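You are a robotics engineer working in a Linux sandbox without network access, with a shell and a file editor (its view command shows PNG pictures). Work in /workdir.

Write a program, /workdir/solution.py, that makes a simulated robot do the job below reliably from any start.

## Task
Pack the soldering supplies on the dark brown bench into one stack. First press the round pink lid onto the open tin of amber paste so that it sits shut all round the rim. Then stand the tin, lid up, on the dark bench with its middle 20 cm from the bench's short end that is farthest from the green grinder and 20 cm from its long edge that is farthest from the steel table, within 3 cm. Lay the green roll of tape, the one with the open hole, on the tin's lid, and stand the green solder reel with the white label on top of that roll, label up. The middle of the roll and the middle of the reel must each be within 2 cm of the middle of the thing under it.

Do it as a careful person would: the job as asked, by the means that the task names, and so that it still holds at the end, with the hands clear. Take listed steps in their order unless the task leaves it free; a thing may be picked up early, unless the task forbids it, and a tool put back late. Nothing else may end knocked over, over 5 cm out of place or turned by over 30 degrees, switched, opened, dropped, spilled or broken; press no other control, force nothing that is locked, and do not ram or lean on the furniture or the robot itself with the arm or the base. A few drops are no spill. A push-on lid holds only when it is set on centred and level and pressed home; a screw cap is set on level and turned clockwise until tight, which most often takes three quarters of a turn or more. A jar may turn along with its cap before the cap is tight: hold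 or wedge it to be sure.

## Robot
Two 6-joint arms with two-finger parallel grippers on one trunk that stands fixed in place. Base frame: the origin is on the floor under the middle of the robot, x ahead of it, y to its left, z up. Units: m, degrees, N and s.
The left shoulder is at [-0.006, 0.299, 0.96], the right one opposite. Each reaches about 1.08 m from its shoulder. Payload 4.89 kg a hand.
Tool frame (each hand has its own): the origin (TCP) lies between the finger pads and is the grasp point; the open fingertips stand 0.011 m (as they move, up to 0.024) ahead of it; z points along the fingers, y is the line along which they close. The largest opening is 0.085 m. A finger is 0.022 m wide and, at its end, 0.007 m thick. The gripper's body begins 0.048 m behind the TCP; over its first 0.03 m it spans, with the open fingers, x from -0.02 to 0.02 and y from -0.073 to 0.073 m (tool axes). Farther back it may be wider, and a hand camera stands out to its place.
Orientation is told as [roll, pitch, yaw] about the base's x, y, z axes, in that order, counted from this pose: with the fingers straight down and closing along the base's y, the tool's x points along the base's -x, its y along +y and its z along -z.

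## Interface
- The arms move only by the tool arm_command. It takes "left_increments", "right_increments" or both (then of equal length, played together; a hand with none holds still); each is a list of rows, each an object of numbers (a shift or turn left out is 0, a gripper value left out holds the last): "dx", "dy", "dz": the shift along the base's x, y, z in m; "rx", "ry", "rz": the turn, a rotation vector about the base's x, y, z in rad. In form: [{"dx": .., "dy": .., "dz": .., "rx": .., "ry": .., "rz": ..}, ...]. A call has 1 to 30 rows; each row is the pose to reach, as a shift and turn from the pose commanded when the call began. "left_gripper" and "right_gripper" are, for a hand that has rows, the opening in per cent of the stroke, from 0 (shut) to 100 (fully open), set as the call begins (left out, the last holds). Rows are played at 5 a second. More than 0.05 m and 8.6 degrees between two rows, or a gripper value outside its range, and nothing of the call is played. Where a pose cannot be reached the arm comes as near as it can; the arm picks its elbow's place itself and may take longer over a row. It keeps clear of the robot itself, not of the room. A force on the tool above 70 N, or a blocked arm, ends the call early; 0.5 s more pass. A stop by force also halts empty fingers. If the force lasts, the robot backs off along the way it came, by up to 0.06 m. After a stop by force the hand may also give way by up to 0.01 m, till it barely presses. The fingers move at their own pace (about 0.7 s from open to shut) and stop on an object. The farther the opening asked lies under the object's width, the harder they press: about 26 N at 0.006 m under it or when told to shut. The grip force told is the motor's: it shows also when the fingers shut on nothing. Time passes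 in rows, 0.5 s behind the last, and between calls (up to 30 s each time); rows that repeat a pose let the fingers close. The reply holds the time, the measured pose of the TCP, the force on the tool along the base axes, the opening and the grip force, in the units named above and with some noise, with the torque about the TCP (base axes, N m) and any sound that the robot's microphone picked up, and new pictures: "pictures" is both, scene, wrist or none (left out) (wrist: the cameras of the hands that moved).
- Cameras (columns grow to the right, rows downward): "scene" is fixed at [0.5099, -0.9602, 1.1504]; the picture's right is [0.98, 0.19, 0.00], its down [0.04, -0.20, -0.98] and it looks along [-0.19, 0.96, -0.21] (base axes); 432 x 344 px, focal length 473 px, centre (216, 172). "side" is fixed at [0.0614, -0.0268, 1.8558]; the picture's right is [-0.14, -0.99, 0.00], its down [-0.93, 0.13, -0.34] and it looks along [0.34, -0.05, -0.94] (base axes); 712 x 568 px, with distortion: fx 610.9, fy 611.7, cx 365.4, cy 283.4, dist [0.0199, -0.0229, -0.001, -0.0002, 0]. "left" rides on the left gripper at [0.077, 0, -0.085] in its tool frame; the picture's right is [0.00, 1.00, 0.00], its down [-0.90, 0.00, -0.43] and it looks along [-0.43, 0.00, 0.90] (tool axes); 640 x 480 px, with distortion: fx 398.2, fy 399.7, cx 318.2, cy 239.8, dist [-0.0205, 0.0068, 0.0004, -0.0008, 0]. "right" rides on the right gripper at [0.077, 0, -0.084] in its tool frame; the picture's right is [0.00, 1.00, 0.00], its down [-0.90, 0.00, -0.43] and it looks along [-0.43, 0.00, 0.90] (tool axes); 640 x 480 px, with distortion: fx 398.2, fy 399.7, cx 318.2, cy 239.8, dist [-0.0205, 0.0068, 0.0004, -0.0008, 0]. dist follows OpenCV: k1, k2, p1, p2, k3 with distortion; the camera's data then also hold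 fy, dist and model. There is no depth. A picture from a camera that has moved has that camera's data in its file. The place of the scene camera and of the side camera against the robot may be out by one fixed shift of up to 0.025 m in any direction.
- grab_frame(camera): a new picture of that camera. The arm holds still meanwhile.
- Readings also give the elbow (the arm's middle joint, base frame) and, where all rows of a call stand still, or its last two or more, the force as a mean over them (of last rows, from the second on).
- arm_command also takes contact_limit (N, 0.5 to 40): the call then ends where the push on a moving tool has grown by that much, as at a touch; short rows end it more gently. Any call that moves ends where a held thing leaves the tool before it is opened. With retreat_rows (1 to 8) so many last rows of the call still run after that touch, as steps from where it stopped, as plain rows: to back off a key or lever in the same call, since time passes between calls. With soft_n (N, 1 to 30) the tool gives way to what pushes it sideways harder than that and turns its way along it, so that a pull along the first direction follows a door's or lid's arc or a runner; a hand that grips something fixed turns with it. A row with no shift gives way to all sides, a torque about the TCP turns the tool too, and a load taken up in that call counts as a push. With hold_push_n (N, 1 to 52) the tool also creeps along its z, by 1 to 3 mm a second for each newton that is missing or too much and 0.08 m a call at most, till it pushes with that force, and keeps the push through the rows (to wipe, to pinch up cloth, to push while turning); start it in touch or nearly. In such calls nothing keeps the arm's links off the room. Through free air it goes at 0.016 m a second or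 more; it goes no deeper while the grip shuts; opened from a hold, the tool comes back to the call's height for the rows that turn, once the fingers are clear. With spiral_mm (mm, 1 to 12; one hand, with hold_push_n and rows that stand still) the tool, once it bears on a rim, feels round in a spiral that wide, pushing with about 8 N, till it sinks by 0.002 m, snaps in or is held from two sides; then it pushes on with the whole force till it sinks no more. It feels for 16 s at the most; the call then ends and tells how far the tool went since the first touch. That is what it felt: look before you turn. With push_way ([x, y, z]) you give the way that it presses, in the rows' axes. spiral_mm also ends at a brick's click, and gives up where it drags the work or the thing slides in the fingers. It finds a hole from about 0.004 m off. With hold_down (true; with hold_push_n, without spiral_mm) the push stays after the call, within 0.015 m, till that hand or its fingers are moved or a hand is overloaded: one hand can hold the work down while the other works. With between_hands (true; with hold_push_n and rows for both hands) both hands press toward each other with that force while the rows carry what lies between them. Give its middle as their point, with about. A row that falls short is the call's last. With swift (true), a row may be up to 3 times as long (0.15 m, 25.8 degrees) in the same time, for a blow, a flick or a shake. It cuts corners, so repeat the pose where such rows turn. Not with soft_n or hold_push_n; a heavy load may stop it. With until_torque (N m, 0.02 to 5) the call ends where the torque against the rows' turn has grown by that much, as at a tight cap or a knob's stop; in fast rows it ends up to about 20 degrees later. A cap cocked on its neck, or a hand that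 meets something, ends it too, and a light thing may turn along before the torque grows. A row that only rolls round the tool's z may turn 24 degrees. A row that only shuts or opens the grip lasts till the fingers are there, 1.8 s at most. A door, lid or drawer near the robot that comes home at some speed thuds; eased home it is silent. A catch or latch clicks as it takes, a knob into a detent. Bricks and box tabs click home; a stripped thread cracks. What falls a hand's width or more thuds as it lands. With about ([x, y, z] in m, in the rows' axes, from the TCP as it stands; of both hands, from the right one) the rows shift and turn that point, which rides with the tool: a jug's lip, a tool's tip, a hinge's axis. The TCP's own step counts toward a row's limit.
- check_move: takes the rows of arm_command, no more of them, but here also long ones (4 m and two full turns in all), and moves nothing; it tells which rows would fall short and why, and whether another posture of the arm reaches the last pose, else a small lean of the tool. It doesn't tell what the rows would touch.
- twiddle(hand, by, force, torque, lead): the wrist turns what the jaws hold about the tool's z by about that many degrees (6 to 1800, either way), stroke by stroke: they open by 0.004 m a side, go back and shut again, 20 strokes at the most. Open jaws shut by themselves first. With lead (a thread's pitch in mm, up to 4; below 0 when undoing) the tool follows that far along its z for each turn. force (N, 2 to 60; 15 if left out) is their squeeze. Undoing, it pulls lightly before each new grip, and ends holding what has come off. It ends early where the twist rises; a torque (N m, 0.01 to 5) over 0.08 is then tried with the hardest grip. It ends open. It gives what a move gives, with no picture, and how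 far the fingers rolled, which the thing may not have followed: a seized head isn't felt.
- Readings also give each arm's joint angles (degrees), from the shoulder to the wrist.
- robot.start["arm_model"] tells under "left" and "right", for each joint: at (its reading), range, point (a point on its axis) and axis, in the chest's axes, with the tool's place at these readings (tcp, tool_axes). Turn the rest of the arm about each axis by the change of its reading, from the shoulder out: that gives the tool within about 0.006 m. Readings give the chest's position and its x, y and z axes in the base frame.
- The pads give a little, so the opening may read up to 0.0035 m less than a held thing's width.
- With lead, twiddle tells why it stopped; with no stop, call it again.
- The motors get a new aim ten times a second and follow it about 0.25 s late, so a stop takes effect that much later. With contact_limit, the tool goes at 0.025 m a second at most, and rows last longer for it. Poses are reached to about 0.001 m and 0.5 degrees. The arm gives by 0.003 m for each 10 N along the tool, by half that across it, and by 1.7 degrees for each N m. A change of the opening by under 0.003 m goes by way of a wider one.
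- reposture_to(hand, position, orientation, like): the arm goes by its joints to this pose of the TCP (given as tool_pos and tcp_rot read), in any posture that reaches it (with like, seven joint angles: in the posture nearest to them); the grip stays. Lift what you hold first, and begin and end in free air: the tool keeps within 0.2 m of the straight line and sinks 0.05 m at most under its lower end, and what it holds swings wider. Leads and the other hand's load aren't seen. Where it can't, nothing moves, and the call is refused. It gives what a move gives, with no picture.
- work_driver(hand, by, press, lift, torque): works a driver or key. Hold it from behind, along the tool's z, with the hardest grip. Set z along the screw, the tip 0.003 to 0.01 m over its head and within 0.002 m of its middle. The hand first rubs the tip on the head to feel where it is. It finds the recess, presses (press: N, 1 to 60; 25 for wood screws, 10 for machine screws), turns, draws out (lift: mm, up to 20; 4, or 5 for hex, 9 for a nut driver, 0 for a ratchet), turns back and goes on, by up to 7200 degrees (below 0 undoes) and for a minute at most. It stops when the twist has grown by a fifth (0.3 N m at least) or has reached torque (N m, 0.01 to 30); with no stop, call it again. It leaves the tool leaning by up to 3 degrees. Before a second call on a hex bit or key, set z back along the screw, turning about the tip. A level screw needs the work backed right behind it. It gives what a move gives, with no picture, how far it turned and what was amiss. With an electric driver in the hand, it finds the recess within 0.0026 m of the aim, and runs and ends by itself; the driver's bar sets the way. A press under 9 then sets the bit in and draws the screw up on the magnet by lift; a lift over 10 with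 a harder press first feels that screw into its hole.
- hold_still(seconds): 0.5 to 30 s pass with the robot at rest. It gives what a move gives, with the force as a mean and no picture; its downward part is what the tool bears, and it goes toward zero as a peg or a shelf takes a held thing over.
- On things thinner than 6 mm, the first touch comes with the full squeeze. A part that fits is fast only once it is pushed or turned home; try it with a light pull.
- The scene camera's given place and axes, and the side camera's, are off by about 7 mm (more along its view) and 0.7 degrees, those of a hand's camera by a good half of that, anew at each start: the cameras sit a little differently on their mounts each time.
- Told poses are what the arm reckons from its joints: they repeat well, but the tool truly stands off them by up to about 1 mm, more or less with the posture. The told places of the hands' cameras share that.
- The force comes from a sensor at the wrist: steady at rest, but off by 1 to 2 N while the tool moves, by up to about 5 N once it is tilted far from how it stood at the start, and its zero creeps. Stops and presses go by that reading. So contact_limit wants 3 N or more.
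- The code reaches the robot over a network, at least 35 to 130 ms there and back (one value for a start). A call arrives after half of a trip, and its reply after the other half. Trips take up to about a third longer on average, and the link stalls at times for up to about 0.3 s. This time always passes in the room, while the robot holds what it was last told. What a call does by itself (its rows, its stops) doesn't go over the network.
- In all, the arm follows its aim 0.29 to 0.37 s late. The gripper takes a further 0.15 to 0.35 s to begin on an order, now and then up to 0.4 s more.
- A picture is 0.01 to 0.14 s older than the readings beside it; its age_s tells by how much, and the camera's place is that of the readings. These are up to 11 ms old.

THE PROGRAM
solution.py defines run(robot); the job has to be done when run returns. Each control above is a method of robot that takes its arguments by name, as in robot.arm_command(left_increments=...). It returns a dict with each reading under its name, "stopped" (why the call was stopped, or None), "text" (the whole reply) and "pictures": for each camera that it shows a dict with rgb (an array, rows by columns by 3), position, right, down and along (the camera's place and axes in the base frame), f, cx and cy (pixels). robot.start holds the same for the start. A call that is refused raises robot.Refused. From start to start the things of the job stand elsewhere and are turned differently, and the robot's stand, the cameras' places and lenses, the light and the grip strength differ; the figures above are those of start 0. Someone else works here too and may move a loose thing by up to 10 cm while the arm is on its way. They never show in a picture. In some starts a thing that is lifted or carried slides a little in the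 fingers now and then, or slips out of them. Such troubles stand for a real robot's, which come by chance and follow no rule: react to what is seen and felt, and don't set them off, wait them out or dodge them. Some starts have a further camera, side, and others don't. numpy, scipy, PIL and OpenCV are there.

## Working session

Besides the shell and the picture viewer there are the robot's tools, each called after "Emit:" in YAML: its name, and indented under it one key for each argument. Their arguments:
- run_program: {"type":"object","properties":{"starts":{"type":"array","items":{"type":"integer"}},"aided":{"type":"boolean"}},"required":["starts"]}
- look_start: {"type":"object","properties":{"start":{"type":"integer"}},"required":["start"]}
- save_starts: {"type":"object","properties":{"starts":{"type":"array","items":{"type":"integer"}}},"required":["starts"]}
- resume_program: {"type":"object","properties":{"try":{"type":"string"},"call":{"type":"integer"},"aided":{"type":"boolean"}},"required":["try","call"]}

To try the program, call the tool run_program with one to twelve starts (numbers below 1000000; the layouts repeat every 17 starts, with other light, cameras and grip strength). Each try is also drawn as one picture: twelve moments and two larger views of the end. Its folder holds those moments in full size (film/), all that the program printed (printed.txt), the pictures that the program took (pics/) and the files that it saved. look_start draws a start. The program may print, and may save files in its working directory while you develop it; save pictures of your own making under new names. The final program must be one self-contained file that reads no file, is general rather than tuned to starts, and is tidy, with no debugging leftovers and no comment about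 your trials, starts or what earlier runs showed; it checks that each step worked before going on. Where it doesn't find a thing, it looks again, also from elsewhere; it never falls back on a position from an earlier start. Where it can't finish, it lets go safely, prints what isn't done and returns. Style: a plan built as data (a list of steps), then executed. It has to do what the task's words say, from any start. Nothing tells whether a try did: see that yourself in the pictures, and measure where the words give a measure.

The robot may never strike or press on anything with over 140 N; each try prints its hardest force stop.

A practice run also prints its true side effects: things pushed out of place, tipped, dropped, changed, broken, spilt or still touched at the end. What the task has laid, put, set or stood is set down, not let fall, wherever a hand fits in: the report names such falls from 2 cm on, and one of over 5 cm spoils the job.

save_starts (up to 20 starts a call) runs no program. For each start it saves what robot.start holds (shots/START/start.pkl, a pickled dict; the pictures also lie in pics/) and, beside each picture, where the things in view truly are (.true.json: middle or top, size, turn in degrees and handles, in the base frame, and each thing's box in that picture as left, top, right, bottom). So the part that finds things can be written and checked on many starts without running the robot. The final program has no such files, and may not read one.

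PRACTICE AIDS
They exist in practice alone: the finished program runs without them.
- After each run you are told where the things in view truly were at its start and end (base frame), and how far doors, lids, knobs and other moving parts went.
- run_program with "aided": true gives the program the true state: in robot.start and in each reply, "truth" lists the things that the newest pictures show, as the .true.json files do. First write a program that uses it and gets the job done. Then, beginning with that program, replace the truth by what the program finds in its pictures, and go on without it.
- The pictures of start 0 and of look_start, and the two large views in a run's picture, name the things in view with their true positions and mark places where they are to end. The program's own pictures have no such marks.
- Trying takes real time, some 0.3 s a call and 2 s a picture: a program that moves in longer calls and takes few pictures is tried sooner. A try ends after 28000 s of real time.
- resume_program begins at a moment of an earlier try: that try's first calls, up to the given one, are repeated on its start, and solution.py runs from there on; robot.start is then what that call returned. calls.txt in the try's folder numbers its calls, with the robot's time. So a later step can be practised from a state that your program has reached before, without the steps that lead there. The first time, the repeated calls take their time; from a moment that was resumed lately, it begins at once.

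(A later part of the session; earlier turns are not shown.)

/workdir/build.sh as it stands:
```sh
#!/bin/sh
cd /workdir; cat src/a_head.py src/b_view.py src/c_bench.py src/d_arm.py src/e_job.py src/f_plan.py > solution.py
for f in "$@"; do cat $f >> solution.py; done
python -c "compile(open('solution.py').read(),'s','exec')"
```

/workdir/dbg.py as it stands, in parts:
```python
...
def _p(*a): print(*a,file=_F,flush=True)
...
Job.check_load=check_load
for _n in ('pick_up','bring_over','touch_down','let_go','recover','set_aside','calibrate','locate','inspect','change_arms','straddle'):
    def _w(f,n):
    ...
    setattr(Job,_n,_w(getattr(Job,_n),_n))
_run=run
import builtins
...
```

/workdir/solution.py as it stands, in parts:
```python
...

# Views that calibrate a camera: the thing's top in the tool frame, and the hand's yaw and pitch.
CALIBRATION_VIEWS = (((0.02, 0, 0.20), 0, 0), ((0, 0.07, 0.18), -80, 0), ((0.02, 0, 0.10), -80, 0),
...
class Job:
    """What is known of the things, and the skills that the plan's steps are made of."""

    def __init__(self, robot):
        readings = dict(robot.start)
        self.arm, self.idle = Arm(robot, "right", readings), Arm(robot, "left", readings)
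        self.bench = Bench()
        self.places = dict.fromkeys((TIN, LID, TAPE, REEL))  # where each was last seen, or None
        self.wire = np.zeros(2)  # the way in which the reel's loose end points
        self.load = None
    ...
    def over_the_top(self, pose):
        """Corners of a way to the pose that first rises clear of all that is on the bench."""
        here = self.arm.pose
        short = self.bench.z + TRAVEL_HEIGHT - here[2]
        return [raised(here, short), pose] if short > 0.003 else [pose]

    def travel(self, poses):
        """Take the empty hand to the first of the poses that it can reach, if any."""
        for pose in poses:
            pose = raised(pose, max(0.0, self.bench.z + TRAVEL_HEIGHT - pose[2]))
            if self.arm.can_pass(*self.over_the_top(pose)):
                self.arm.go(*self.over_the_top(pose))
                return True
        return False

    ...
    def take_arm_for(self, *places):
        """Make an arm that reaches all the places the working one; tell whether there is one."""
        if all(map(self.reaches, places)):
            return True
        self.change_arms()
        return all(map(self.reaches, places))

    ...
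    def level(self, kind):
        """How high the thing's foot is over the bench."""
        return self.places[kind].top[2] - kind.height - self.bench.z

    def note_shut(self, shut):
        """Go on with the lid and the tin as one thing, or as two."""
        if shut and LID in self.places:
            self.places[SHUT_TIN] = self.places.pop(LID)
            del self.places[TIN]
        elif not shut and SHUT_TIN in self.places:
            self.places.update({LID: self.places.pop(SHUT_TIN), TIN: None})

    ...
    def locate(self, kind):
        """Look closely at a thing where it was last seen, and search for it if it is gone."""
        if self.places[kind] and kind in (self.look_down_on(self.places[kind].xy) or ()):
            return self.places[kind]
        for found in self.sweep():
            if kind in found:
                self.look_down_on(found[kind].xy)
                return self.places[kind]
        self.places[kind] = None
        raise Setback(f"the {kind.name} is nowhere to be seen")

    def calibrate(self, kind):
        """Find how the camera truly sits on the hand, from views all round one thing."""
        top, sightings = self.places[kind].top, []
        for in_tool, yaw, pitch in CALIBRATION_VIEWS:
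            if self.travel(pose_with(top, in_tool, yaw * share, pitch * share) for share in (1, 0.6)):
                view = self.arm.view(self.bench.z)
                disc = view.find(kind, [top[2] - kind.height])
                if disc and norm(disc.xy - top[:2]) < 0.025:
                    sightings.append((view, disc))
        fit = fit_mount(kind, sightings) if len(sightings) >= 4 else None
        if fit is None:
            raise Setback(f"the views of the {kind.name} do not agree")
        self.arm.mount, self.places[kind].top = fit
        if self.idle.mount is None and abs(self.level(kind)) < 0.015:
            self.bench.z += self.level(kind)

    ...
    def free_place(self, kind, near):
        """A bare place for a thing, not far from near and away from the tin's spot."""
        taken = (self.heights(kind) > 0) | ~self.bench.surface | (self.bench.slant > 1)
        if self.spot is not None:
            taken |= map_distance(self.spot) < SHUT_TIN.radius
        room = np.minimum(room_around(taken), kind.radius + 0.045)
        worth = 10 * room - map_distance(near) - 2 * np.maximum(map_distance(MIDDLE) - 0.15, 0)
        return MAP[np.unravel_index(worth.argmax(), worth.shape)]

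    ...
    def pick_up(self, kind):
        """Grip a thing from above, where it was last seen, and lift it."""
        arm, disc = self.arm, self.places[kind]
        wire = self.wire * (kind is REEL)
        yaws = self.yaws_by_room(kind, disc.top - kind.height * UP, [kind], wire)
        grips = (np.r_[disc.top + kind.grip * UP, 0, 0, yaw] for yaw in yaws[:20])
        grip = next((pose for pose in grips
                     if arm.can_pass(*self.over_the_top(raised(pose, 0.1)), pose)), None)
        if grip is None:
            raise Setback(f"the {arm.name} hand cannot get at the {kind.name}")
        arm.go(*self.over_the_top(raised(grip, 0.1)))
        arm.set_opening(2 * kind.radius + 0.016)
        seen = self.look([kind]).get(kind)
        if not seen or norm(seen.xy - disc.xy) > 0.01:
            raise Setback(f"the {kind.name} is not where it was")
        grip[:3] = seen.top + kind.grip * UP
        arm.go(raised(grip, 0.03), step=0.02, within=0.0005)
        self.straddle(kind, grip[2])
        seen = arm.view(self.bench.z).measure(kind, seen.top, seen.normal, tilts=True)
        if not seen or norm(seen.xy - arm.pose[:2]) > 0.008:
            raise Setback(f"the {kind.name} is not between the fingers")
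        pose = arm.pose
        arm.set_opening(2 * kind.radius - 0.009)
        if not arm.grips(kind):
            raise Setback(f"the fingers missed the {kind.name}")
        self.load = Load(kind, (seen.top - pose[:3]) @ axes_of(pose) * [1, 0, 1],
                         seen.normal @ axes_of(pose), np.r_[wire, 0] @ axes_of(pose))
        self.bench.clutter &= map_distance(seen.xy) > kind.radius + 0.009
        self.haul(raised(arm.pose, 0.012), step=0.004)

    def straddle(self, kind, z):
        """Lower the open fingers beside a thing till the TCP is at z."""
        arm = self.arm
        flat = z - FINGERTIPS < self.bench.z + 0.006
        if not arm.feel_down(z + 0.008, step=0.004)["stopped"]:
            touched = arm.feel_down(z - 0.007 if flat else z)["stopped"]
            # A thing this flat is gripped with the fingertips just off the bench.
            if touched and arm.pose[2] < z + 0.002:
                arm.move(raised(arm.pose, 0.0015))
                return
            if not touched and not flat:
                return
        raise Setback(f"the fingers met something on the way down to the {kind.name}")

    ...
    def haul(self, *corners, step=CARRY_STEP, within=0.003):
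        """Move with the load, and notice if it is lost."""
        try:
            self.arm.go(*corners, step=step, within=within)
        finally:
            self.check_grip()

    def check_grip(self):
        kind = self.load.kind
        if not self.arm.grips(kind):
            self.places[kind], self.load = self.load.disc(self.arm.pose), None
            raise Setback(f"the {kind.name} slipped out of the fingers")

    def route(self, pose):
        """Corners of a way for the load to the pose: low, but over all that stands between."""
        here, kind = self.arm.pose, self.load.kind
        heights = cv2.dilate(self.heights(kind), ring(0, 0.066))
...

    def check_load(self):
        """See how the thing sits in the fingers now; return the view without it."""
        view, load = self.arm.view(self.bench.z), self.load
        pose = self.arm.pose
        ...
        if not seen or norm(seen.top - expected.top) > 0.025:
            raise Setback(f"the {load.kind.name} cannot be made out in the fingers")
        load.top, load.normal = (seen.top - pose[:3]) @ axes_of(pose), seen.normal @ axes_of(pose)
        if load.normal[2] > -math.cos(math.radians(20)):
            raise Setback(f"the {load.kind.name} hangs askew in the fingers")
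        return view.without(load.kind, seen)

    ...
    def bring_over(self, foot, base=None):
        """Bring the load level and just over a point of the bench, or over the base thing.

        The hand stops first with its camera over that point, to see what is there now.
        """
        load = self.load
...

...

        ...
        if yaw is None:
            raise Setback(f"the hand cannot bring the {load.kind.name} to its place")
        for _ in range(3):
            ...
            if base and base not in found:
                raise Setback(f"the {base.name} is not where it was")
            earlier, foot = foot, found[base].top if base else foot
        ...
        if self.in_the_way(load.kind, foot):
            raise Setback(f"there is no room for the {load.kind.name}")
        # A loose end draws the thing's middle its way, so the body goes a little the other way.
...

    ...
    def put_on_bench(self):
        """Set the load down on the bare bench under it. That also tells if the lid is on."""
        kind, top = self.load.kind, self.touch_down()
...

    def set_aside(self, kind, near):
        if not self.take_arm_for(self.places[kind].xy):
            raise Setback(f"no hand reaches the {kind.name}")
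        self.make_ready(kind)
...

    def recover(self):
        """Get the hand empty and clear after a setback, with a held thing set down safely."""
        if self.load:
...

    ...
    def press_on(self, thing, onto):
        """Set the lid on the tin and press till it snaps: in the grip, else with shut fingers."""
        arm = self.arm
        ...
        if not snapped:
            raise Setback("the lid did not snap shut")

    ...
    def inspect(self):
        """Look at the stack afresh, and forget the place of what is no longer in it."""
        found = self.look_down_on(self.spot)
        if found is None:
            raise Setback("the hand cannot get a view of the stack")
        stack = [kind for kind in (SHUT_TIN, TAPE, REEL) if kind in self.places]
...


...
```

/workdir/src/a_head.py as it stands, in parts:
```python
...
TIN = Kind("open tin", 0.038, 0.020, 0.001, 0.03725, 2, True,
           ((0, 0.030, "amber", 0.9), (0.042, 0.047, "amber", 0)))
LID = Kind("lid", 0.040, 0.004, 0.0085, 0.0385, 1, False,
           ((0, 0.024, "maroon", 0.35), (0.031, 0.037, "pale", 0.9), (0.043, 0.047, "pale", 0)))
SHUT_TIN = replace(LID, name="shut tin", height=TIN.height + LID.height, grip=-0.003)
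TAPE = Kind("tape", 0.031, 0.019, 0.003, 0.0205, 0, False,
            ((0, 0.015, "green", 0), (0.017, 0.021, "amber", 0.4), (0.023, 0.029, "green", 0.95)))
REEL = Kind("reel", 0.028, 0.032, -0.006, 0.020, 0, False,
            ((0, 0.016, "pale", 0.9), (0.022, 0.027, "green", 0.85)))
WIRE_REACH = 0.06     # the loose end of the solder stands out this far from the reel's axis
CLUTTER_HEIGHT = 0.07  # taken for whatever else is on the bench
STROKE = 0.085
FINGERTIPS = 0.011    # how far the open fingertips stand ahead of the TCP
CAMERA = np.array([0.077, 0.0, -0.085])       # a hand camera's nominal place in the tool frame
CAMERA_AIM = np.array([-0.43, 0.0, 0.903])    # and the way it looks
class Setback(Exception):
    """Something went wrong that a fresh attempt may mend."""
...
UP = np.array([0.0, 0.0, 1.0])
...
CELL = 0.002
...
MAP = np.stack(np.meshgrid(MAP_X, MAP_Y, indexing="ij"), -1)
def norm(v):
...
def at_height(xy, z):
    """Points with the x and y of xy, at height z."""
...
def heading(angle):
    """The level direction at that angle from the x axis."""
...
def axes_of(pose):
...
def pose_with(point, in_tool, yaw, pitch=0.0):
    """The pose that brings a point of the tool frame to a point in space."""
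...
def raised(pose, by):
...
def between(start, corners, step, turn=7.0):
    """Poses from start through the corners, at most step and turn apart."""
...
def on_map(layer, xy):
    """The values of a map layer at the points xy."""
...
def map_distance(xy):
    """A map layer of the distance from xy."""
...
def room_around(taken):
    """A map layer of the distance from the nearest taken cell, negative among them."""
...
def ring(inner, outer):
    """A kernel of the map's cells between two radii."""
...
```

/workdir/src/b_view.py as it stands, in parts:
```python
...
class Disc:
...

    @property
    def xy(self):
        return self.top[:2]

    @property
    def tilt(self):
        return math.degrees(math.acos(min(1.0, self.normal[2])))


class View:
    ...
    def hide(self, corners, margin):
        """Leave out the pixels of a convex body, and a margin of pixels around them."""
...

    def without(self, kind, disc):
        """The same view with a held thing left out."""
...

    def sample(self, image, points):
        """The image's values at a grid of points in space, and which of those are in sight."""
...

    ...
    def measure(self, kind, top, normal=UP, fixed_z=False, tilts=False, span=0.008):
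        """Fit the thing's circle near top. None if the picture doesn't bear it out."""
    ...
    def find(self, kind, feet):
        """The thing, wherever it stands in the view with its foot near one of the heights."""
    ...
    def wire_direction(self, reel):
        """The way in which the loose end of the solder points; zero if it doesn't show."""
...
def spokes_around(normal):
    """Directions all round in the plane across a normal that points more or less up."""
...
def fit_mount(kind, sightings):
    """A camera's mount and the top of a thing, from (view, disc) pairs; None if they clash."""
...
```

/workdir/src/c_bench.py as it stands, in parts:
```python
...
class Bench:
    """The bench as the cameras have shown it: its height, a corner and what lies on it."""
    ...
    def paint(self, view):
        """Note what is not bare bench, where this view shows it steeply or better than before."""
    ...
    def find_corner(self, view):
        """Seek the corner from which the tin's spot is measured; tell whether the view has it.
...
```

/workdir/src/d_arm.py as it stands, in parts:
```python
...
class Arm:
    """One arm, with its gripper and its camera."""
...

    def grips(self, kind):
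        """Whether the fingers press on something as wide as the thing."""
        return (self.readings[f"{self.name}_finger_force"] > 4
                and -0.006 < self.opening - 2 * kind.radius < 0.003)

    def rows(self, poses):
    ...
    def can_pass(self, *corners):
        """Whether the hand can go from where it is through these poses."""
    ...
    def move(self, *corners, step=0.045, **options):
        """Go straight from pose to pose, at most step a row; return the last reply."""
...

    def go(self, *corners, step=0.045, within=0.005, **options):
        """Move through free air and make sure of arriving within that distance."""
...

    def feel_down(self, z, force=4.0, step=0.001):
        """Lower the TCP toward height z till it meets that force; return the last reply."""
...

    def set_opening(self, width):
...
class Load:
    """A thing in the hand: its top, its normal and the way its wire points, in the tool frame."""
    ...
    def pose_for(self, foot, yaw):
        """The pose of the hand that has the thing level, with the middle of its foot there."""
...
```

View /workdir/runs/012_start1/film.png

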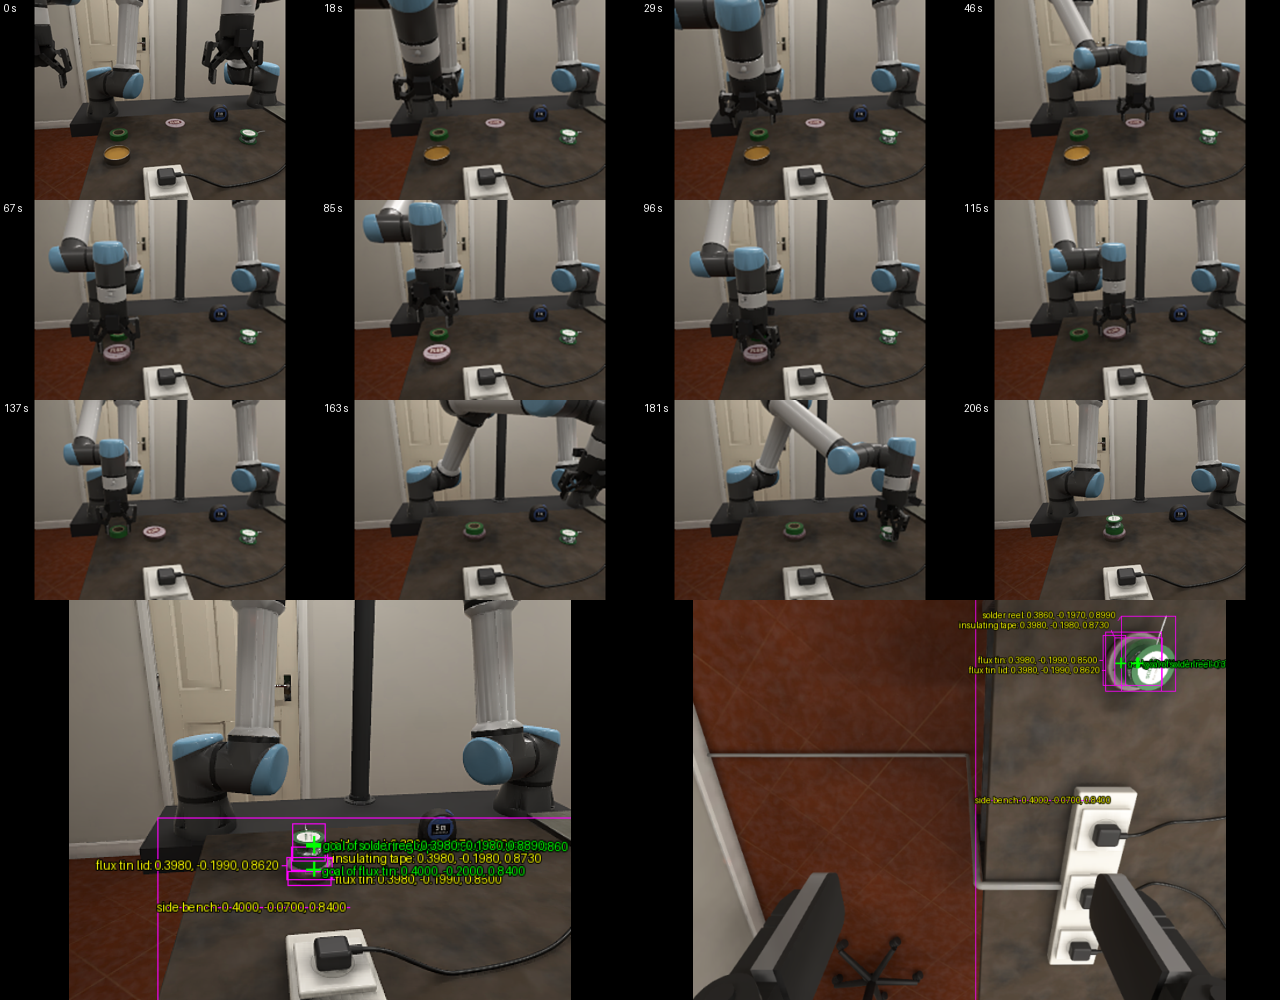

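```bash
cd /workdir; cat > src/e_job.py <<'EOF'
# ---------------------------------------------------------------- the work

TRAVEL_HEIGHT = 0.11   # of an empty hand's TCP over the bench, at the least
CARRY_HEIGHT = 0.04    # of a carried thing's foot: over the other supplies, yet no long fall
CARRY_STEP = 0.02
YAWS = np.arange(-120, 121, 5)  # that the wrists allow anywhere over the bench
MIDDLE = np.array([0.45, 0.0])  # where both hands reach well
LOOKOUTS = ((0.42, 0.2), (0.62, 0.2), (0.62, -0.12), (0.42, -0.12))  # y toward the arm's side

# Views that calibrate a camera: the thing's top in the tool frame, and the hand's yaw and pitch.
CALIBRATION_VIEWS = (((0.02, 0, 0.20), 0, 0), ((0, 0.07, 0.18), -80, 0), ((0.02, 0, 0.10), -80, 0),
                     ((0, 0, 0.12), 0, 20), ((0.02, 0, 0.10), 90, 0), ((0, -0.07, 0.18), 90, 0))


class Job:
    """What is known of the things, and the skills that the plan's steps are made of."""

    def __init__(self, robot):
        readings = dict(robot.start)
        self.arm, self.idle = Arm(robot, "left", readings), Arm(robot, "right", readings)
        self.bench = Bench()
        self.places = dict.fromkeys((TIN, LID, TAPE, REEL))  # where each was last seen, or None
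        self.wire = np.zeros(2)  # the way in which the reel's loose end points
        self.view = None         # the newest
        self.load = None
        self.spot = None

    # ------------------------------------------------------------ the two arms

    def over_the_top(self, pose):
        """Corners of a way to the pose that first rises clear of all that is on the bench."""
        here = self.arm.pose
        short = self.bench.z + TRAVEL_HEIGHT - here[2]
        return [raised(here, short), pose] if short > 0.003 else [pose]

    def travel(self, poses):
        """Take the empty hand to the first of the poses that it can reach, if any."""
        for pose in poses:
            pose = raised(pose, max(0.0, self.bench.z + TRAVEL_HEIGHT - pose[2]))
            if self.arm.can_pass(*self.over_the_top(pose)):
                self.arm.go(*self.over_the_top(pose))
                return True
        return False

    def park(self):
        self.arm.go(*self.over_the_top(np.r_[0.45, 0.45 * self.arm.side, 1.3, 0, 0, 0]))

    def change_arms(self):
        self.park()
        self.arm, self.idle = self.idle, self.arm

    def reaches(self, place):
        """Whether the working hand has room to work at a place, turned either way."""
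        poses = [np.r_[place[:2], self.bench.z + TRAVEL_HEIGHT + 0.06, 0, 0, yaw]
                 for yaw in (-60, 60)]
        return all(self.arm.can_pass(*self.over_the_top(pose), raised(pose, -0.155))
                   for pose in poses)

    def take_arm_for(self, *places):
        """Make an arm that reaches all the places the working one; tell whether there is one."""
        if all(map(self.reaches, places)):
            return True
        self.change_arms()
        return all(map(self.reaches, places))

    # ------------------------------------------------------------ looking

    def level(self, kind):
        """How high the thing's foot is over the bench."""
        return self.places[kind].top[2] - kind.height - self.bench.z

    def note_shut(self, shut):
        """Go on with the lid and the tin as one thing, or as two."""
        if shut and LID in self.places:
            self.places[SHUT_TIN] = self.places.pop(LID)
            del self.places[TIN]
        elif not shut and SHUT_TIN in self.places:
            self.places.update({LID: self.places.pop(SHUT_TIN), TIN: None})

    def look(self, kinds=None, view=None):
        """Take a picture and note where it shows the things; return those that it shows."""
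        view = self.view = view or self.arm.view(self.bench.z)
        levels = (0, SHUT_TIN.height, SHUT_TIN.height + TAPE.height)
        if not self.bench.z_seen:
            levels = (0, -0.05, 0.05, -0.1)
        found = {kind: view.find(kind, self.bench.z + np.array(levels))
                 for kind in kinds or self.places}
        found = {kind: disc for kind, disc in found.items() if disc}
        self.places.update(found)
        if found and not self.bench.z_seen:
            self.bench.z += min(map(self.level, found))
            self.bench.z_seen = True
        if REEL in found:
            self.wire = view.wire_direction(found[REEL])
        if self.bench.z_seen and not self.load:
            for kind, disc in self.places.items():
                view = view.without(kind, disc, self.wire) if disc else view
            self.bench.paint(view)
        return found

    def look_down_on(self, xy, distance=0.28):
        """Look at a place from as straight above as the arm allows; None if it can't."""
        point = at_height(xy, self.bench.z)
        poses = (pose_with(point, CAMERA + distance * share * CAMERA_AIM, yaw, pitch)
                 for share, pitch in ((1, 25), (0.85, 20), (0.85, 10), (0.85, 0), (0.7, 0))
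                 for yaw in (0, -60 * self.arm.side))
        return self.look() if self.travel(poses) else None

    def sweep(self):
        """Look over the whole bench, then again with the other hand; yield what each look finds."""
        for turn in range(2):
            if turn:
                self.change_arms()
            for x, y in LOOKOUTS:
                found = self.look_down_on((x, y * self.arm.side), 0.55)
                if found is not None:
                    yield found

    def survey(self):
        """Clear one arm away, and look till the bench and all the things are known."""
        self.change_arms()
        for count, _ in enumerate(self.sweep(), 1):
            if self.bench.corner is None and self.bench.z_seen:
                self.bench.find_corner(self.view)
            if count >= len(LOOKOUTS) and all(self.places.values()):
                return

    def locate(self, kind):
        """Look closely at a thing where it was last seen, and search for it if it is gone."""
        for distance in (0.28, 0.42) if self.places[kind] else ():
            if kind in (self.look_down_on(self.places[kind].xy, distance) or ()):
                break
        else:
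            if not any(kind in found for found in self.sweep()):
                self.places[kind] = None
                raise Setback(f"the {kind.name} is nowhere to be seen")
        if norm(self.view.pos - self.places[kind].top) > 0.3:
            self.look_down_on(self.places[kind].xy)
        if kind is SHUT_TIN and self.arm.mount is not None and self.level(kind) < -0.012:
            self.note_shut(False)
            raise Setback("the lid has come off")
        return self.places[kind]

    def calibrate(self, kind):
        """Find how the camera truly sits on the hand, from views all round one thing."""
        top, sightings = self.locate(kind).top, []
        for in_tool, yaw, pitch in CALIBRATION_VIEWS:
            poses = (pose_with(top, in_tool, yaw * share, pitch * share) for share in (1, 0.6))
            if self.travel(poses):
                view = self.arm.view(self.bench.z)
                disc = view.find(kind, [top[2] - kind.height])
                if disc and norm(disc.xy - top[:2]) < 0.025:
                    sightings.append((view, disc))
        fit = fit_mount(kind, sightings) if len(sightings) >= 4 else None
        if fit is None:
            raise Setback(f"the views of the {kind.name} do not agree")
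        self.arm.mount, self.places[kind].top = fit
        if self.idle.mount is None:
            self.bench.z += self.level(kind)

    def find_spot(self, from_edges):
        """The place at those distances from the short end and the long edge, seen twice alike."""
        earlier = self.bench.corner
        for _ in self.sweep():
            if self.bench.find_corner(self.view):
                if earlier is not None and norm(self.bench.corner - earlier) < 0.03:
                    return self.bench.corner + np.array(from_edges) @ self.bench.inward
                earlier = self.bench.corner
        raise Setback("the bench's corner cannot be made out")

    def inspect_stack(self):
        """Look at the stack afresh, and forget the place of what is no longer in it."""
        found = self.look_down_on(self.spot)
        if found is None:
            raise Setback("the hand cannot get a view of the stack")
        for kind in (REEL, TAPE, SHUT_TIN):
            disc = self.places.get(kind)
            if not disc or kind in found or norm(disc.xy - self.spot) > 0.05:
                continue
            if not any(other in found for other in self.lying_on(kind)):
                self.places[kind] = None
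                continue
            # A covered thing is known by what it holds up, and the lid by its rim besides.
            rim = kind is SHUT_TIN and self.view.measure(kind, disc.top, fixed_z=True)
            found[kind] = self.places[kind] = rim or disc

    # ------------------------------------------------------------ room to work

    def heights(self, but):
        """A map layer of how high things stand on the bench, but for one of them."""
        clutter = (self.bench.clutter & self.bench.surface).astype(np.uint8)
        layer = np.zeros(clutter.shape)
        for kind, disc in self.places.items():
            if disc:
                off = map_distance(disc.xy) - kind.radius
                for reach in np.arange(kind.radius, WIRE_REACH, CELL) if kind is REEL else ():
                    off = np.minimum(off, map_distance(disc.xy + reach * self.wire) - CELL)
                clutter[off < 0.004] = 0
                if kind is not but:
                    layer = np.maximum(layer, (off < 0) * (disc.top[2] - self.bench.z))
        clutter = cv2.morphologyEx(clutter, cv2.MORPH_CLOSE, ring(0, 0.025))
        return np.maximum(layer, clutter * CLUTTER_HEIGHT)

    def room_by_yaw(self, kind, foot):
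        """For each of YAWS, the room around a hand that grips a thing with its foot there."""
        heights = self.heights(but=kind)
        tcp = foot[2] + kind.height + kind.grip - self.bench.z
        gap = min(STROKE / 2, kind.radius + 0.008)
        # Fingers, knuckles and camera: their extent along the heading and across, and underside.
        parts = (((-0.011, 0.011), (gap, gap + 0.011), tcp - 0.018),
                 ((-0.016, 0.016), (gap, gap + 0.028), tcp + 0.018),
                 ((-0.1, -0.055), (0, 0.025), tcp + 0.055))
        room = np.full(len(YAWS), 0.025)
        ahead, left = heading(YAWS)[:, None], heading(YAWS + 90)[:, None]
        for along, across, underside in parts:
            a, b = np.array([(a, side * b) for a in np.linspace(*along, 5)
                             for b in np.linspace(*across, 4) for side in (-1, 1)]).T[..., None]
            layer = room_around(heights > max(underside, 0.001))
            room = np.minimum(room, on_map(layer, foot[:2] + a * ahead + b * left).min(1))
        return room

    def carry_heights(self):
        """A map layer of the height over the bench at which the load's foot passes safely."""
        heights = cv2.dilate(self.heights(but=self.load.kind), ring(0, 0.066))
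        return np.maximum(heights + 0.008, CARRY_HEIGHT)

    def free_place(self, kind, near):
        """A bare place for a thing, not far from near and away from the tin's spot."""
        taken = (self.heights(but=kind) > 0) | ~self.bench.surface | (self.bench.slant > 1)
        if self.spot is not None:
            taken |= map_distance(self.spot) < SHUT_TIN.radius
        room = np.minimum(room_around(taken), kind.radius + 0.045)
        worth = 10 * room - map_distance(near) - 2 * np.maximum(map_distance(MIDDLE) - 0.15, 0)
        return MAP[np.unravel_index(worth.argmax(), worth.shape)]

    def lying_on(self, kind):
        """The things that rest on a thing."""
        lower = self.places[kind]
        return [other for other, disc in self.places.items()
                if disc and norm(disc.xy - lower.xy) < kind.radius + other.radius - 0.008
                and disc.top[2] > lower.top[2] + other.height / 2]

    def in_the_way(self, kind, foot, base):
        """The things that take up room which a thing needs with its foot there, on the base."""
        return [other for other, disc in self.places.items()
                if disc and other not in (kind, base) and disc.top[2] > foot[2] - 0.003
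                and norm(disc.xy - foot[:2]) < kind.radius + other.radius + 0.006]

    # ------------------------------------------------------------ picking up

    def pick_up(self, kind):
        """Grip a thing from above, where it was last seen, and lift it."""
        arm, disc = self.arm, self.places[kind]
        if arm.mount is None:
            raise Setback(f"the {kind.name} was found only by the other hand")
        wire = self.wire * (kind is REEL)
        room = self.room_by_yaw(kind, disc.top - kind.height * UP)
        if wire.any():
            room = np.minimum(room, (kind.radius + 0.008) * abs(heading(YAWS) @ wire) - 0.011)
        grips = (np.r_[disc.top + kind.grip * UP, 0, 0, yaw] for yaw in best_yaws(room))
        grip = next((pose for pose in grips
                     if arm.can_pass(*self.over_the_top(raised(pose, 0.1)), pose)), None)
        if grip is None:
            raise Setback(f"the {arm.name} hand cannot get at the {kind.name}")
        arm.set_opening(2 * kind.radius + 0.016)
        arm.go(*self.over_the_top(raised(grip, 0.1)))
        seen = self.look().get(kind)
        if not seen or norm(seen.xy - disc.xy) > 0.01:
            raise Setback(f"the {kind.name} is not where it was")
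        grip[:3] = seen.top + kind.grip * UP
        arm.go(raised(grip, 0.03), step=0.02, within=0.0008)
        self.straddle(kind, grip[2])
        pose = arm.pose
        seen = arm.view(self.bench.z).measure(kind, seen.top, seen.normal, tilts=True)
        if not seen or norm(seen.xy - pose[:2]) > 0.008:
            raise Setback(f"the {kind.name} is not between the fingers")
        arm.set_opening(2 * kind.radius - 0.009)
        if not arm.grips(kind):
            raise Setback(f"the fingers missed the {kind.name}")
        self.load = Load(kind, (seen.top - pose[:3]) @ axes_of(pose) * [1, 0, 1],
                         seen.normal @ axes_of(pose), at_height(wire, 0) @ axes_of(pose))
        self.haul(raised(arm.pose, 0.012), step=0.004)

    def straddle(self, kind, z):
        """Lower the open fingers beside a thing till the TCP is at z, or just off the bench."""
        arm = self.arm
        flat = z - FINGERTIPS < self.bench.z + 0.006
        if not arm.feel_down(z + 0.008, step=0.004)["stopped"]:
            touched = arm.feel_down(z - 0.007 if flat else z)["stopped"]
            if touched and arm.pose[2] < z + 0.002:
                arm.move(raised(arm.pose, 0.001))
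                return
            if not touched and not flat:
                return
        raise Setback(f"the fingers met something on the way down to the {kind.name}")

    # ------------------------------------------------------------ carrying

    def haul(self, *corners, step=CARRY_STEP, within=0.005):
        """Move with the load, and notice if it is lost."""
        try:
            self.arm.go(*corners, step=step, within=within)
        finally:
            self.check_grip()

    def check_grip(self):
        kind = self.load.kind
        if not self.arm.grips(kind):
            self.part_with_load()
            raise Setback(f"the {kind.name} slipped out of the fingers")

    def part_with_load(self):
        load, self.load = self.load, None
        self.places[load.kind] = load.disc(self.arm.pose)
        if load.kind is REEL:
            self.wire = (axes_of(self.arm.pose) @ load.wire)[:2]

    def route(self, pose):
        """Corners of a way for the load to the pose: low, but over all that stands between."""
        here = self.arm.pose
        poses = np.array([here] + between(here, [pose], CARRY_STEP))
        needed = ndimage.maximum_filter1d(on_map(self.carry_heights(), poses), 3)
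        needed += self.bench.z + self.load.kind.height + self.load.top[2]
        poses[:, 2] = np.maximum(poses[:, 2], needed)
        return poses

    def check_load(self):
        """See how the thing sits in the fingers now; return the view without it."""
        view, load = self.arm.view(self.bench.z), self.load
        pose = self.arm.pose
        expected = load.disc(pose)
        self.check_grip()
        seen = view.measure(load.kind, expected.top, expected.normal, tilts=True)
        seen = seen or view.find(load.kind, [expected.top[2] - load.kind.height])
        if not seen or norm(seen.top - expected.top) > 0.025:
            raise Setback(f"the {load.kind.name} cannot be made out in the fingers")
        load.top, load.normal = (seen.top - pose[:3]) @ axes_of(pose), seen.normal @ axes_of(pose)
        if load.normal[2] > -math.cos(math.radians(20)):
            raise Setback(f"the {load.kind.name} hangs askew in the fingers")
        return view.without(load.kind, seen)

    # ------------------------------------------------------------ putting down

    def bring_over(self, foot, base=None):
        """Bring the load level and just over a point of the bench, or over the base thing.

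        The hand stops first with its camera over that point, to see what is there now.
        """
        load = self.load
        gap = max(0.02, self.bench.z + CARRY_HEIGHT - foot[2])

        def lookout(yaw):
            return load.pose_for(foot + at_height(CAMERA[0] * heading(yaw), gap), yaw)

        lifts = on_map(self.carry_heights(), foot[:2] + CAMERA[0] * heading(YAWS))
        yaws = best_yaws(self.room_by_yaw(load.kind, foot) - lifts / 8)
        yaw = next((yaw for yaw in yaws if self.arm.can_pass(
            raised(lookout(yaw), 0.04), load.pose_for(foot, yaw))), None)
        if yaw is None:
            raise Setback(f"the hand cannot bring the {load.kind.name} to its place")
        self.haul(*self.route(lookout(yaw)))
        found = self.look([kind for kind in self.places if kind is not load.kind],
                          self.check_load())
        if base:
            if base not in found or norm(found[base].top - foot) > 0.012:
                raise Setback(f"the {base.name} is not where it was")
            foot = found[base].top
        if self.in_the_way(load.kind, foot, base):
            raise Setback(f"there is no room for the {load.kind.name}")
        # A loose end draws a thing's middle its way, so the body goes a little the other way.
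        foot = foot - 0.004 * at_height(axes_of(self.arm.pose) @ load.wire, 0)
        self.haul(*self.route(load.pose_for(foot + gap * UP, yaw)),
                  load.pose_for(foot + 0.008 * UP, yaw))
        self.check_load()
        self.haul(load.pose_for(foot + 0.006 * UP, yaw), step=0.003,
                  within=0.0004 if load.kind is LID else 0.0015)
        return foot

    def touch_down(self, z):
        """Lower the load till it rests on something, likely at z; return how high its top is."""
        arm = self.arm
        for _ in range(2):
            arm.feel_down(arm.pose[2] - (self.load.disc(arm.pose).top[2] - self.bench.z) - 0.003)
            self.check_grip()
            top = self.load.disc(arm.pose).top[2]
            if top - self.load.kind.height < z + 0.004:
                break
        return top

    def let_go(self):
        """Open the fingers where they are, if they hold something, and rise."""
        arm = self.arm
        if arm.squeezes and arm.opening > 0.005:
            arm.set_opening(arm.opening + 0.016)
        if self.load:
            self.part_with_load()
        if arm.pose[2] < self.bench.z + TRAVEL_HEIGHT - 0.01:
            arm.move(raised(arm.pose, 0.02), step=0.005)
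            arm.move(raised(arm.pose, 0.08), step=0.03)
        if arm.opening < STROKE - 0.002:
            arm.set_opening(STROKE)

    def put_on_bench(self):
        """Set the load down on the bare bench under it. That also tells if the lid is on."""
        kind, top = self.load.kind, self.touch_down(self.bench.z)
        level = self.load.disc(self.arm.pose).tilt < 5
        self.let_go()
        if kind in (LID, SHUT_TIN) and level:
            self.note_shut(abs(top - self.bench.z - SHUT_TIN.height) < 0.008)

    def set_aside(self, kind, near):
        if not self.take_arm_for(self.places[kind].xy):
            raise Setback(f"no hand reaches the {kind.name}")
        if self.arm.mount is None:
            self.calibrate(kind)
        self.locate(kind)
        self.pick_up(kind)
        self.bring_over(at_height(self.free_place(kind, near), self.bench.z))
        self.put_on_bench()

    def recover(self):
        """Get the hand empty and clear after a setback, with a held thing set down safely."""
        try:
            if self.load:
                place = self.free_place(self.load.kind, self.arm.pose)
                self.haul(*self.route(np.r_[place, self.bench.z, self.arm.pose[3:]]))
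        finally:
            if self.load:
                self.put_on_bench()
            self.let_go()

    def fetch(self, kind, base=None):
        """Pick up a thing and bring it just over the base thing, or else over the tin's spot."""
        def foot():
            return self.places[base].top if base else at_height(self.spot, self.bench.z)

        for thing in filter(None, (kind, base)):
            if not self.places[thing]:
                self.locate(thing)
        for other in self.lying_on(kind):
            self.set_aside(other, self.places[other].xy)
        if not self.take_arm_for(self.places[kind].xy, foot()):
            self.set_aside(kind, MIDDLE)
            raise Setback(f"the {kind.name} has to go from one hand to the other")
        if self.arm.mount is None:
            self.calibrate(base if base is TIN and not self.lying_on(TIN) else kind)
        self.locate(kind)
        if base and not self.lying_on(base):
            expected = foot()
            if norm(self.locate(base).top - expected) > 0.015:
                raise Setback(f"the {base.name} is not where it was")
        for other in self.in_the_way(kind, foot(), base):
            self.set_aside(other, self.places[other].xy)
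            raise Setback(f"the {other.name} was in the way")
        self.pick_up(kind)
        return self.bring_over(foot(), base)

    # ------------------------------------------------------------ the steps and their checks

    def press_on(self, thing, onto):
        """Set the lid on the tin and press till it snaps: in the grip, else with shut fingers."""
        self.touch_down(self.fetch(thing, onto)[2])
        arm = self.arm
        snapped = "snap" in arm.feel_down(arm.pose[2] - 0.008, force=20, step=0.0005)["text"]
        self.let_go()
        lid = self.locate(thing)
        if abs(self.level(thing) - onto.height) > 0.005 or lid.tilt > 3:
            raise Setback("the lid does not lie level on the tin")
        if not snapped:
            snapped = self.push_down(lid)
        self.note_shut(snapped)
        if not snapped:
            raise Setback("the lid did not snap shut")

    def push_down(self, lid):
        """Press on the lid's middle with the shut fingertips; tell whether it snapped."""
        arm = self.arm
        arm.set_opening(0)
        arm.go(*self.over_the_top(np.r_[lid.top + 0.1 * UP, 0, 0, 0]))
        arm.go(np.r_[lid.top + 0.032 * UP, 0, 0, 0], step=0.02, within=0.001)
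        snapped = "snap" in arm.feel_down(lid.top[2] + 0.01, force=25)["text"]
        self.let_go()
        return snapped

    def is_shut(self, thing, onto):
        return SHUT_TIN in self.places

    def stand_on_spot(self, thing, from_edges):
        if self.spot is None:
            self.spot = self.find_spot(from_edges)
        self.fetch(thing)
        self.put_on_bench()
        self.inspect_stack()

    def is_on_spot(self, thing, from_edges):
        disc = self.places.get(thing)
        return bool(disc and self.spot is not None and norm(disc.xy - self.spot) < 0.02
                    and abs(self.level(thing)) < 0.01)

    def lay_on(self, thing, onto):
        self.touch_down(self.fetch(thing, onto)[2])
        self.let_go()
        self.inspect_stack()

    def lies_on(self, thing, onto):
        upper, lower = self.places.get(thing), self.places.get(onto)
        return bool(upper and lower and norm(upper.xy - lower.xy) < 0.01 and upper.tilt < 5
                    and abs(upper.top[2] - thing.height - lower.top[2]) < 0.008)


def best_yaws(room):
    """The better half of YAWS by their room; of equals, the least turned first."""
    return YAWS[np.argsort(2e-5 * abs(YAWS) - room)][:len(YAWS) // 2]


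EOF
python - <<'EOF'
s=open('src/d_arm.py').read()
s=s.replace('''    def grips(self, kind):
        """Whether the fingers press on something as wide as the thing."""
        return (self.readings[f"{self.name}_finger_force"] > 4
                and -0.006 < self.opening - 2 * kind.radius < 0.003)
''','''    @property
    def squeezes(self):
        return self.readings[f"{self.name}_finger_force"] > 4

    def grips(self, kind):
        """Whether the fingers press on something as wide as the thing."""
        return self.squeezes and -0.006 < self.opening - 2 * kind.radius < 0.003
''')
old=s[s.index('    def go(self'):s.index('    def feel_down')]
new='''    def go(self, *corners, step=0.045, within=0.005):
        """Move through free air, and mend the aim till x and y are within that distance."""
        for _ in range(6):
            stopped = self.move(*corners, step=step)["stopped"]
            if stopped:
                raise Setback(f"the {self.name} arm was stopped: {stopped}")
            off = (self.pose - corners[-1])[:3]
            if norm(off[:2]) < within and abs(off[2]) < 0.005:
                return
            corners = corners[-1:]
        if norm(off) > 0.003:
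            raise Setback(f"the {self.name} hand did not get where it was sent")

'''
s=s.replace(old,new)
open('src/d_arm.py','w').write(s)
s=open('src/b_view.py').read()
old=s[s.index('    def without(self'):s.index('    def sample(self')]
new='''    def without(self, kind, disc, wire=(0, 0)):
        """The same view with a thing left out, and the reel's loose end if it points that way."""
        view = copy.copy(self)
        rim = disc.top + kind.radius * spokes_around(disc.normal)
        depth = disc.normal * (kind.height + 0.004)
        view.hide(np.r_[rim, rim - depth], 4)
        if kind is REEL:
            tip = disc.top + WIRE_REACH * at_height(wire, 0)
            view.hide(np.array([disc.top, tip, tip - depth, disc.top - depth]), 4)
        return view

'''
s=s.replace(old,new)
open('src/b_view.py','w').write(s)
s=open('dbg.py').read()
s=s.replace("'inspect',","'inspect_stack',")
s=s.replace("_run=run","""_route=Job.route
def route(self,pose):
    r=_route(self,pose); _p('   route foot heights',np.round((r[:,2]-self.bench.z-self.load.kind.height-self.load.top[2])*1000).astype(int).tolist())
    cv2.imwrite(f'heights_{len(_LOG):03d}.png',(self.heights(self.load.kind)*3000).clip(0,255).astype(np.uint8)[::-1,::-1]); return r
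Job.route=route
_run=run""")
open('dbg.py','w').write(s)
EOF
./build.sh dbg.py
```

```text
(no output)
```

Emit:
run_program:
  starts: [0,2,4,5,9,14]
  aided: true

```text
start 0: the program ran to its end; ended at 244 s after 206 calls; force stops 0; side effects: none; picture: runs/013_start0/film.png
truly, at the start (base frame, m): flux tin middle [0.423, -0.229, 0.85], turned 147.0 degrees; side bench top [0.4, -0.02, 0.84], turned 90.0 degrees; insulating tape middle [0.262, -0.266, 0.849], turned 57.0 degrees; flux tin lid middle [0.3, -0.03, 0.842], turned 90.0 degrees; solder reel middle [0.443, 0.195, 0.856], turned 90.0 degrees; tape measure middle [0.3, 0.15, 0.873], turned 90.0 degrees; power supply cord middle [0.587, 0.227, 0.852]; power supply plug middle [0.67, -0.15, 0.88], turned -180.0 degrees; soldering station plug middle [0.81, -0.15, 0.88], turned 180.0 degrees
truly, at the end (base frame, m): flux tin middle [0.401, -0.149, 0.85], turned 147.0 degrees; side bench top [0.4, -0.02, 0.84], turned 90.0 degrees; insulating tape middle [0.402, -0.148, 0.873], turned 56.0 degrees; flux tin lid middle [0.401, -0.149, 0.862], turned 90.0 degrees; solder reel middle [0.39, -0.146, 0.899], turned 172.0 degrees
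Setback: the reel is not between the fingers
The stack is done.

start 2: the program ran to its end; ended at 228 s after 185 calls; force stops 0; side effects: none; picture: runs/013_start2/film.png
truly, at the start (base frame, m): flux tin middle [0.568, -0.196, 0.85], turned -144.0 degrees; side bench top [0.45, -0.02, 0.84], turned 90.0 degrees; insulating tape middle [0.349, -0.071, 0.849], turned 166.0 degrees; flux tin lid middle [0.35, 0.037, 0.842], turned 90.0 degrees; solder reel middle [0.426, 0.092, 0.856], turned 90.0 degrees; power supply cord middle [0.637, 0.227, 0.852]; power supply plug middle [0.72, -0.15, 0.88], turned -180.0 degrees; tape measure middle [0.35, 0.217, 0.873], turned 90.0 degrees; soldering station cord middle [0.852, 0.378, 0.854]; soldering station plug middle [0.86, -0.15, 0.88], turned 180.0 degrees
truly, at the end (base frame, m): flux tin middle [0.451, -0.151, 0.85], turned -145.0 degrees; side bench top [0.45, -0.02, 0.84], turned 90.0 degrees; insulating tape middle [0.451, -0.151, 0.873], turned 166.0 degrees; flux tin lid middle [0.451, -0.151, 0.862], turned 0.0 degrees; solder reel middle [0.44, -0.15, 0.899], turned 175.0 degrees
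The stack is done.

start 4: the program ran to its end; ended at 242 s after 207 calls; force stops 0; side effects: none; picture: runs/013_start4/film.png
truly, at the start (base frame, m): flux tin middle [0.38, -0.049, 0.85], turned 113.0 degrees; side bench top [0.4, -0.02, 0.84], turned 90.0 degrees; insulating tape middle [0.238, -0.185, 0.849], turned 157.0 degrees; flux tin lid middle [0.3, 0.095, 0.842], turned 90.0 degrees; solder reel middle [0.231, 0.196, 0.856], turned 90.0 degrees; power supply cord middle [0.587, 0.227, 0.852]; soldering station cord middle [0.802, 0.378, 0.854]; power supply plug middle [0.67, -0.15, 0.88], turned -180.0 degrees; tape measure middle [0.3, 0.275, 0.873], turned 90.0 degrees; soldering station plug middle [0.81, -0.15, 0.88], turned 180.0 degrees; grinder cord middle [0.98, 0.006, 0.857]
truly, at the end (base frame, m): flux tin middle [0.398, -0.147, 0.85], turned 113.0 degrees; side bench top [0.4, -0.02, 0.84], turned 90.0 degrees; insulating tape middle [0.398, -0.147, 0.873], turned 157.0 degrees; flux tin lid middle [0.398, -0.147, 0.862], turned 136.0 degrees; solder reel middle [0.387, -0.146, 0.899], turned 175.0 degrees
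The stack is done.

start 5: the program ran to its end; ended at 210 s after 179 calls; force stops 0; side effects: none; picture: runs/013_start5/film.png
truly, at the start (base frame, m): flux tin middle [0.435, 0.061, 0.85], turned 172.0 degrees; side bench top [0.4, -0.02, 0.84], turned 90.0 degrees; insulating tape middle [0.322, -0.048, 0.849], turned 77.0 degrees; flux tin lid middle [0.264, 0.13, 0.842], turned 90.0 degrees; solder reel middle [0.332, 0.08, 0.856], turned 90.0 degrees; power supply plug middle [0.67, -0.15, 0.88], turned -180.0 degrees; power supply cord middle [0.587, 0.227, 0.852]; soldering station plug middle [0.81, -0.15, 0.88], turned 180.0 degrees; soldering station cord middle [0.802, 0.378, 0.854]; tape measure middle [0.264, 0.31, 0.873], turned 90.0 degrees; cap of the green capped pen middle [0.962, 0.427, 1.0], turned 11.0 degrees
truly, at the end (base frame, m): flux tin middle [0.398, -0.149, 0.85], turned 172.0 degrees; side bench top [0.4, -0.02, 0.84], turned 90.0 degrees; insulating tape middle [0.398, -0.149, 0.873], turned 77.0 degrees; flux tin lid middle [0.398, -0.149, 0.862], turned 95.0 degrees; solder reel middle [0.386, -0.148, 0.899], turned 175.0 degrees
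The stack is done.

start 9: the program ran to its end; ended at 209 s after 181 calls; force stops 0; side effects: none; picture: runs/013_start9/film.png
truly, at the start (base frame, m): flux tin middle [0.266, -0.118, 0.85], turned 62.0 degrees; side bench top [0.4, -0.02, 0.84], turned 90.0 degrees; insulating tape middle [0.473, -0.261, 0.849], turned 141.0 degrees; flux tin lid middle [0.3, -0.004, 0.842], turned 90.0 degrees; solder reel middle [0.368, 0.222, 0.856], turned 90.0 degrees; power supply cord middle [0.587, 0.227, 0.852]; power supply plug middle [0.67, -0.15, 0.88], turned -180.0 degrees; soldering station plug middle [0.81, -0.15, 0.88], turned -180.0 degrees; tape measure middle [0.3, 0.176, 0.873], turned 90.0 degrees; soldering station cord middle [0.802, 0.378, 0.854]; grinder cord middle [0.98, 0.007, 0.857]
truly, at the end (base frame, m): flux tin middle [0.4, -0.15, 0.85], turned 62.0 degrees; side bench top [0.4, -0.02, 0.84], turned 90.0 degrees; insulating tape middle [0.401, -0.15, 0.873], turned 140.0 degrees; flux tin lid middle [0.4, -0.15, 0.862], turned 110.0 degrees; solder reel middle [0.41, -0.142, 0.899], turned 40.0 degrees
The stack is done.

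start 14: the program ran to its end; ended at 326 s after 265 calls; force stops 0; side effects: none; picture: runs/013_start14/film.png
truly, at the start (base frame, m): flux tin middle [0.646, -0.071, 0.85], turned 17.0 degrees; side bench top [0.6, 0.08, 0.84], turned 90.0 degrees; insulating tape middle [0.512, -0.172, 0.849], turned -137.0 degrees; flux tin lid middle [0.5, 0.044, 0.842], turned 90.0 degrees; solder reel middle [0.638, 0.183, 0.856], turned 90.0 degrees; tape measure middle [0.5, 0.224, 0.873], turned 90.0 degrees; power supply cord middle [0.787, 0.327, 0.852]; power supply plug middle [0.87, -0.05, 0.88], turned -180.0 degrees
truly, at the end (base frame, m): flux tin middle [0.598, -0.05, 0.85], turned 22.0 degrees; side bench top [0.6, 0.08, 0.84], turned 90.0 degrees; insulating tape middle [0.599, -0.05, 0.873], turned -129.0 degrees; flux tin lid middle [0.598, -0.05, 0.862], turned 137.0 degrees; solder reel middle [0.587, -0.048, 0.899], turned 175.0 degrees
Setback: the lid slipped out of the fingers
Setback: the shut tin slipped out of the fingers
Setback: the tape slipped out of the fingers
The stack is done.
```

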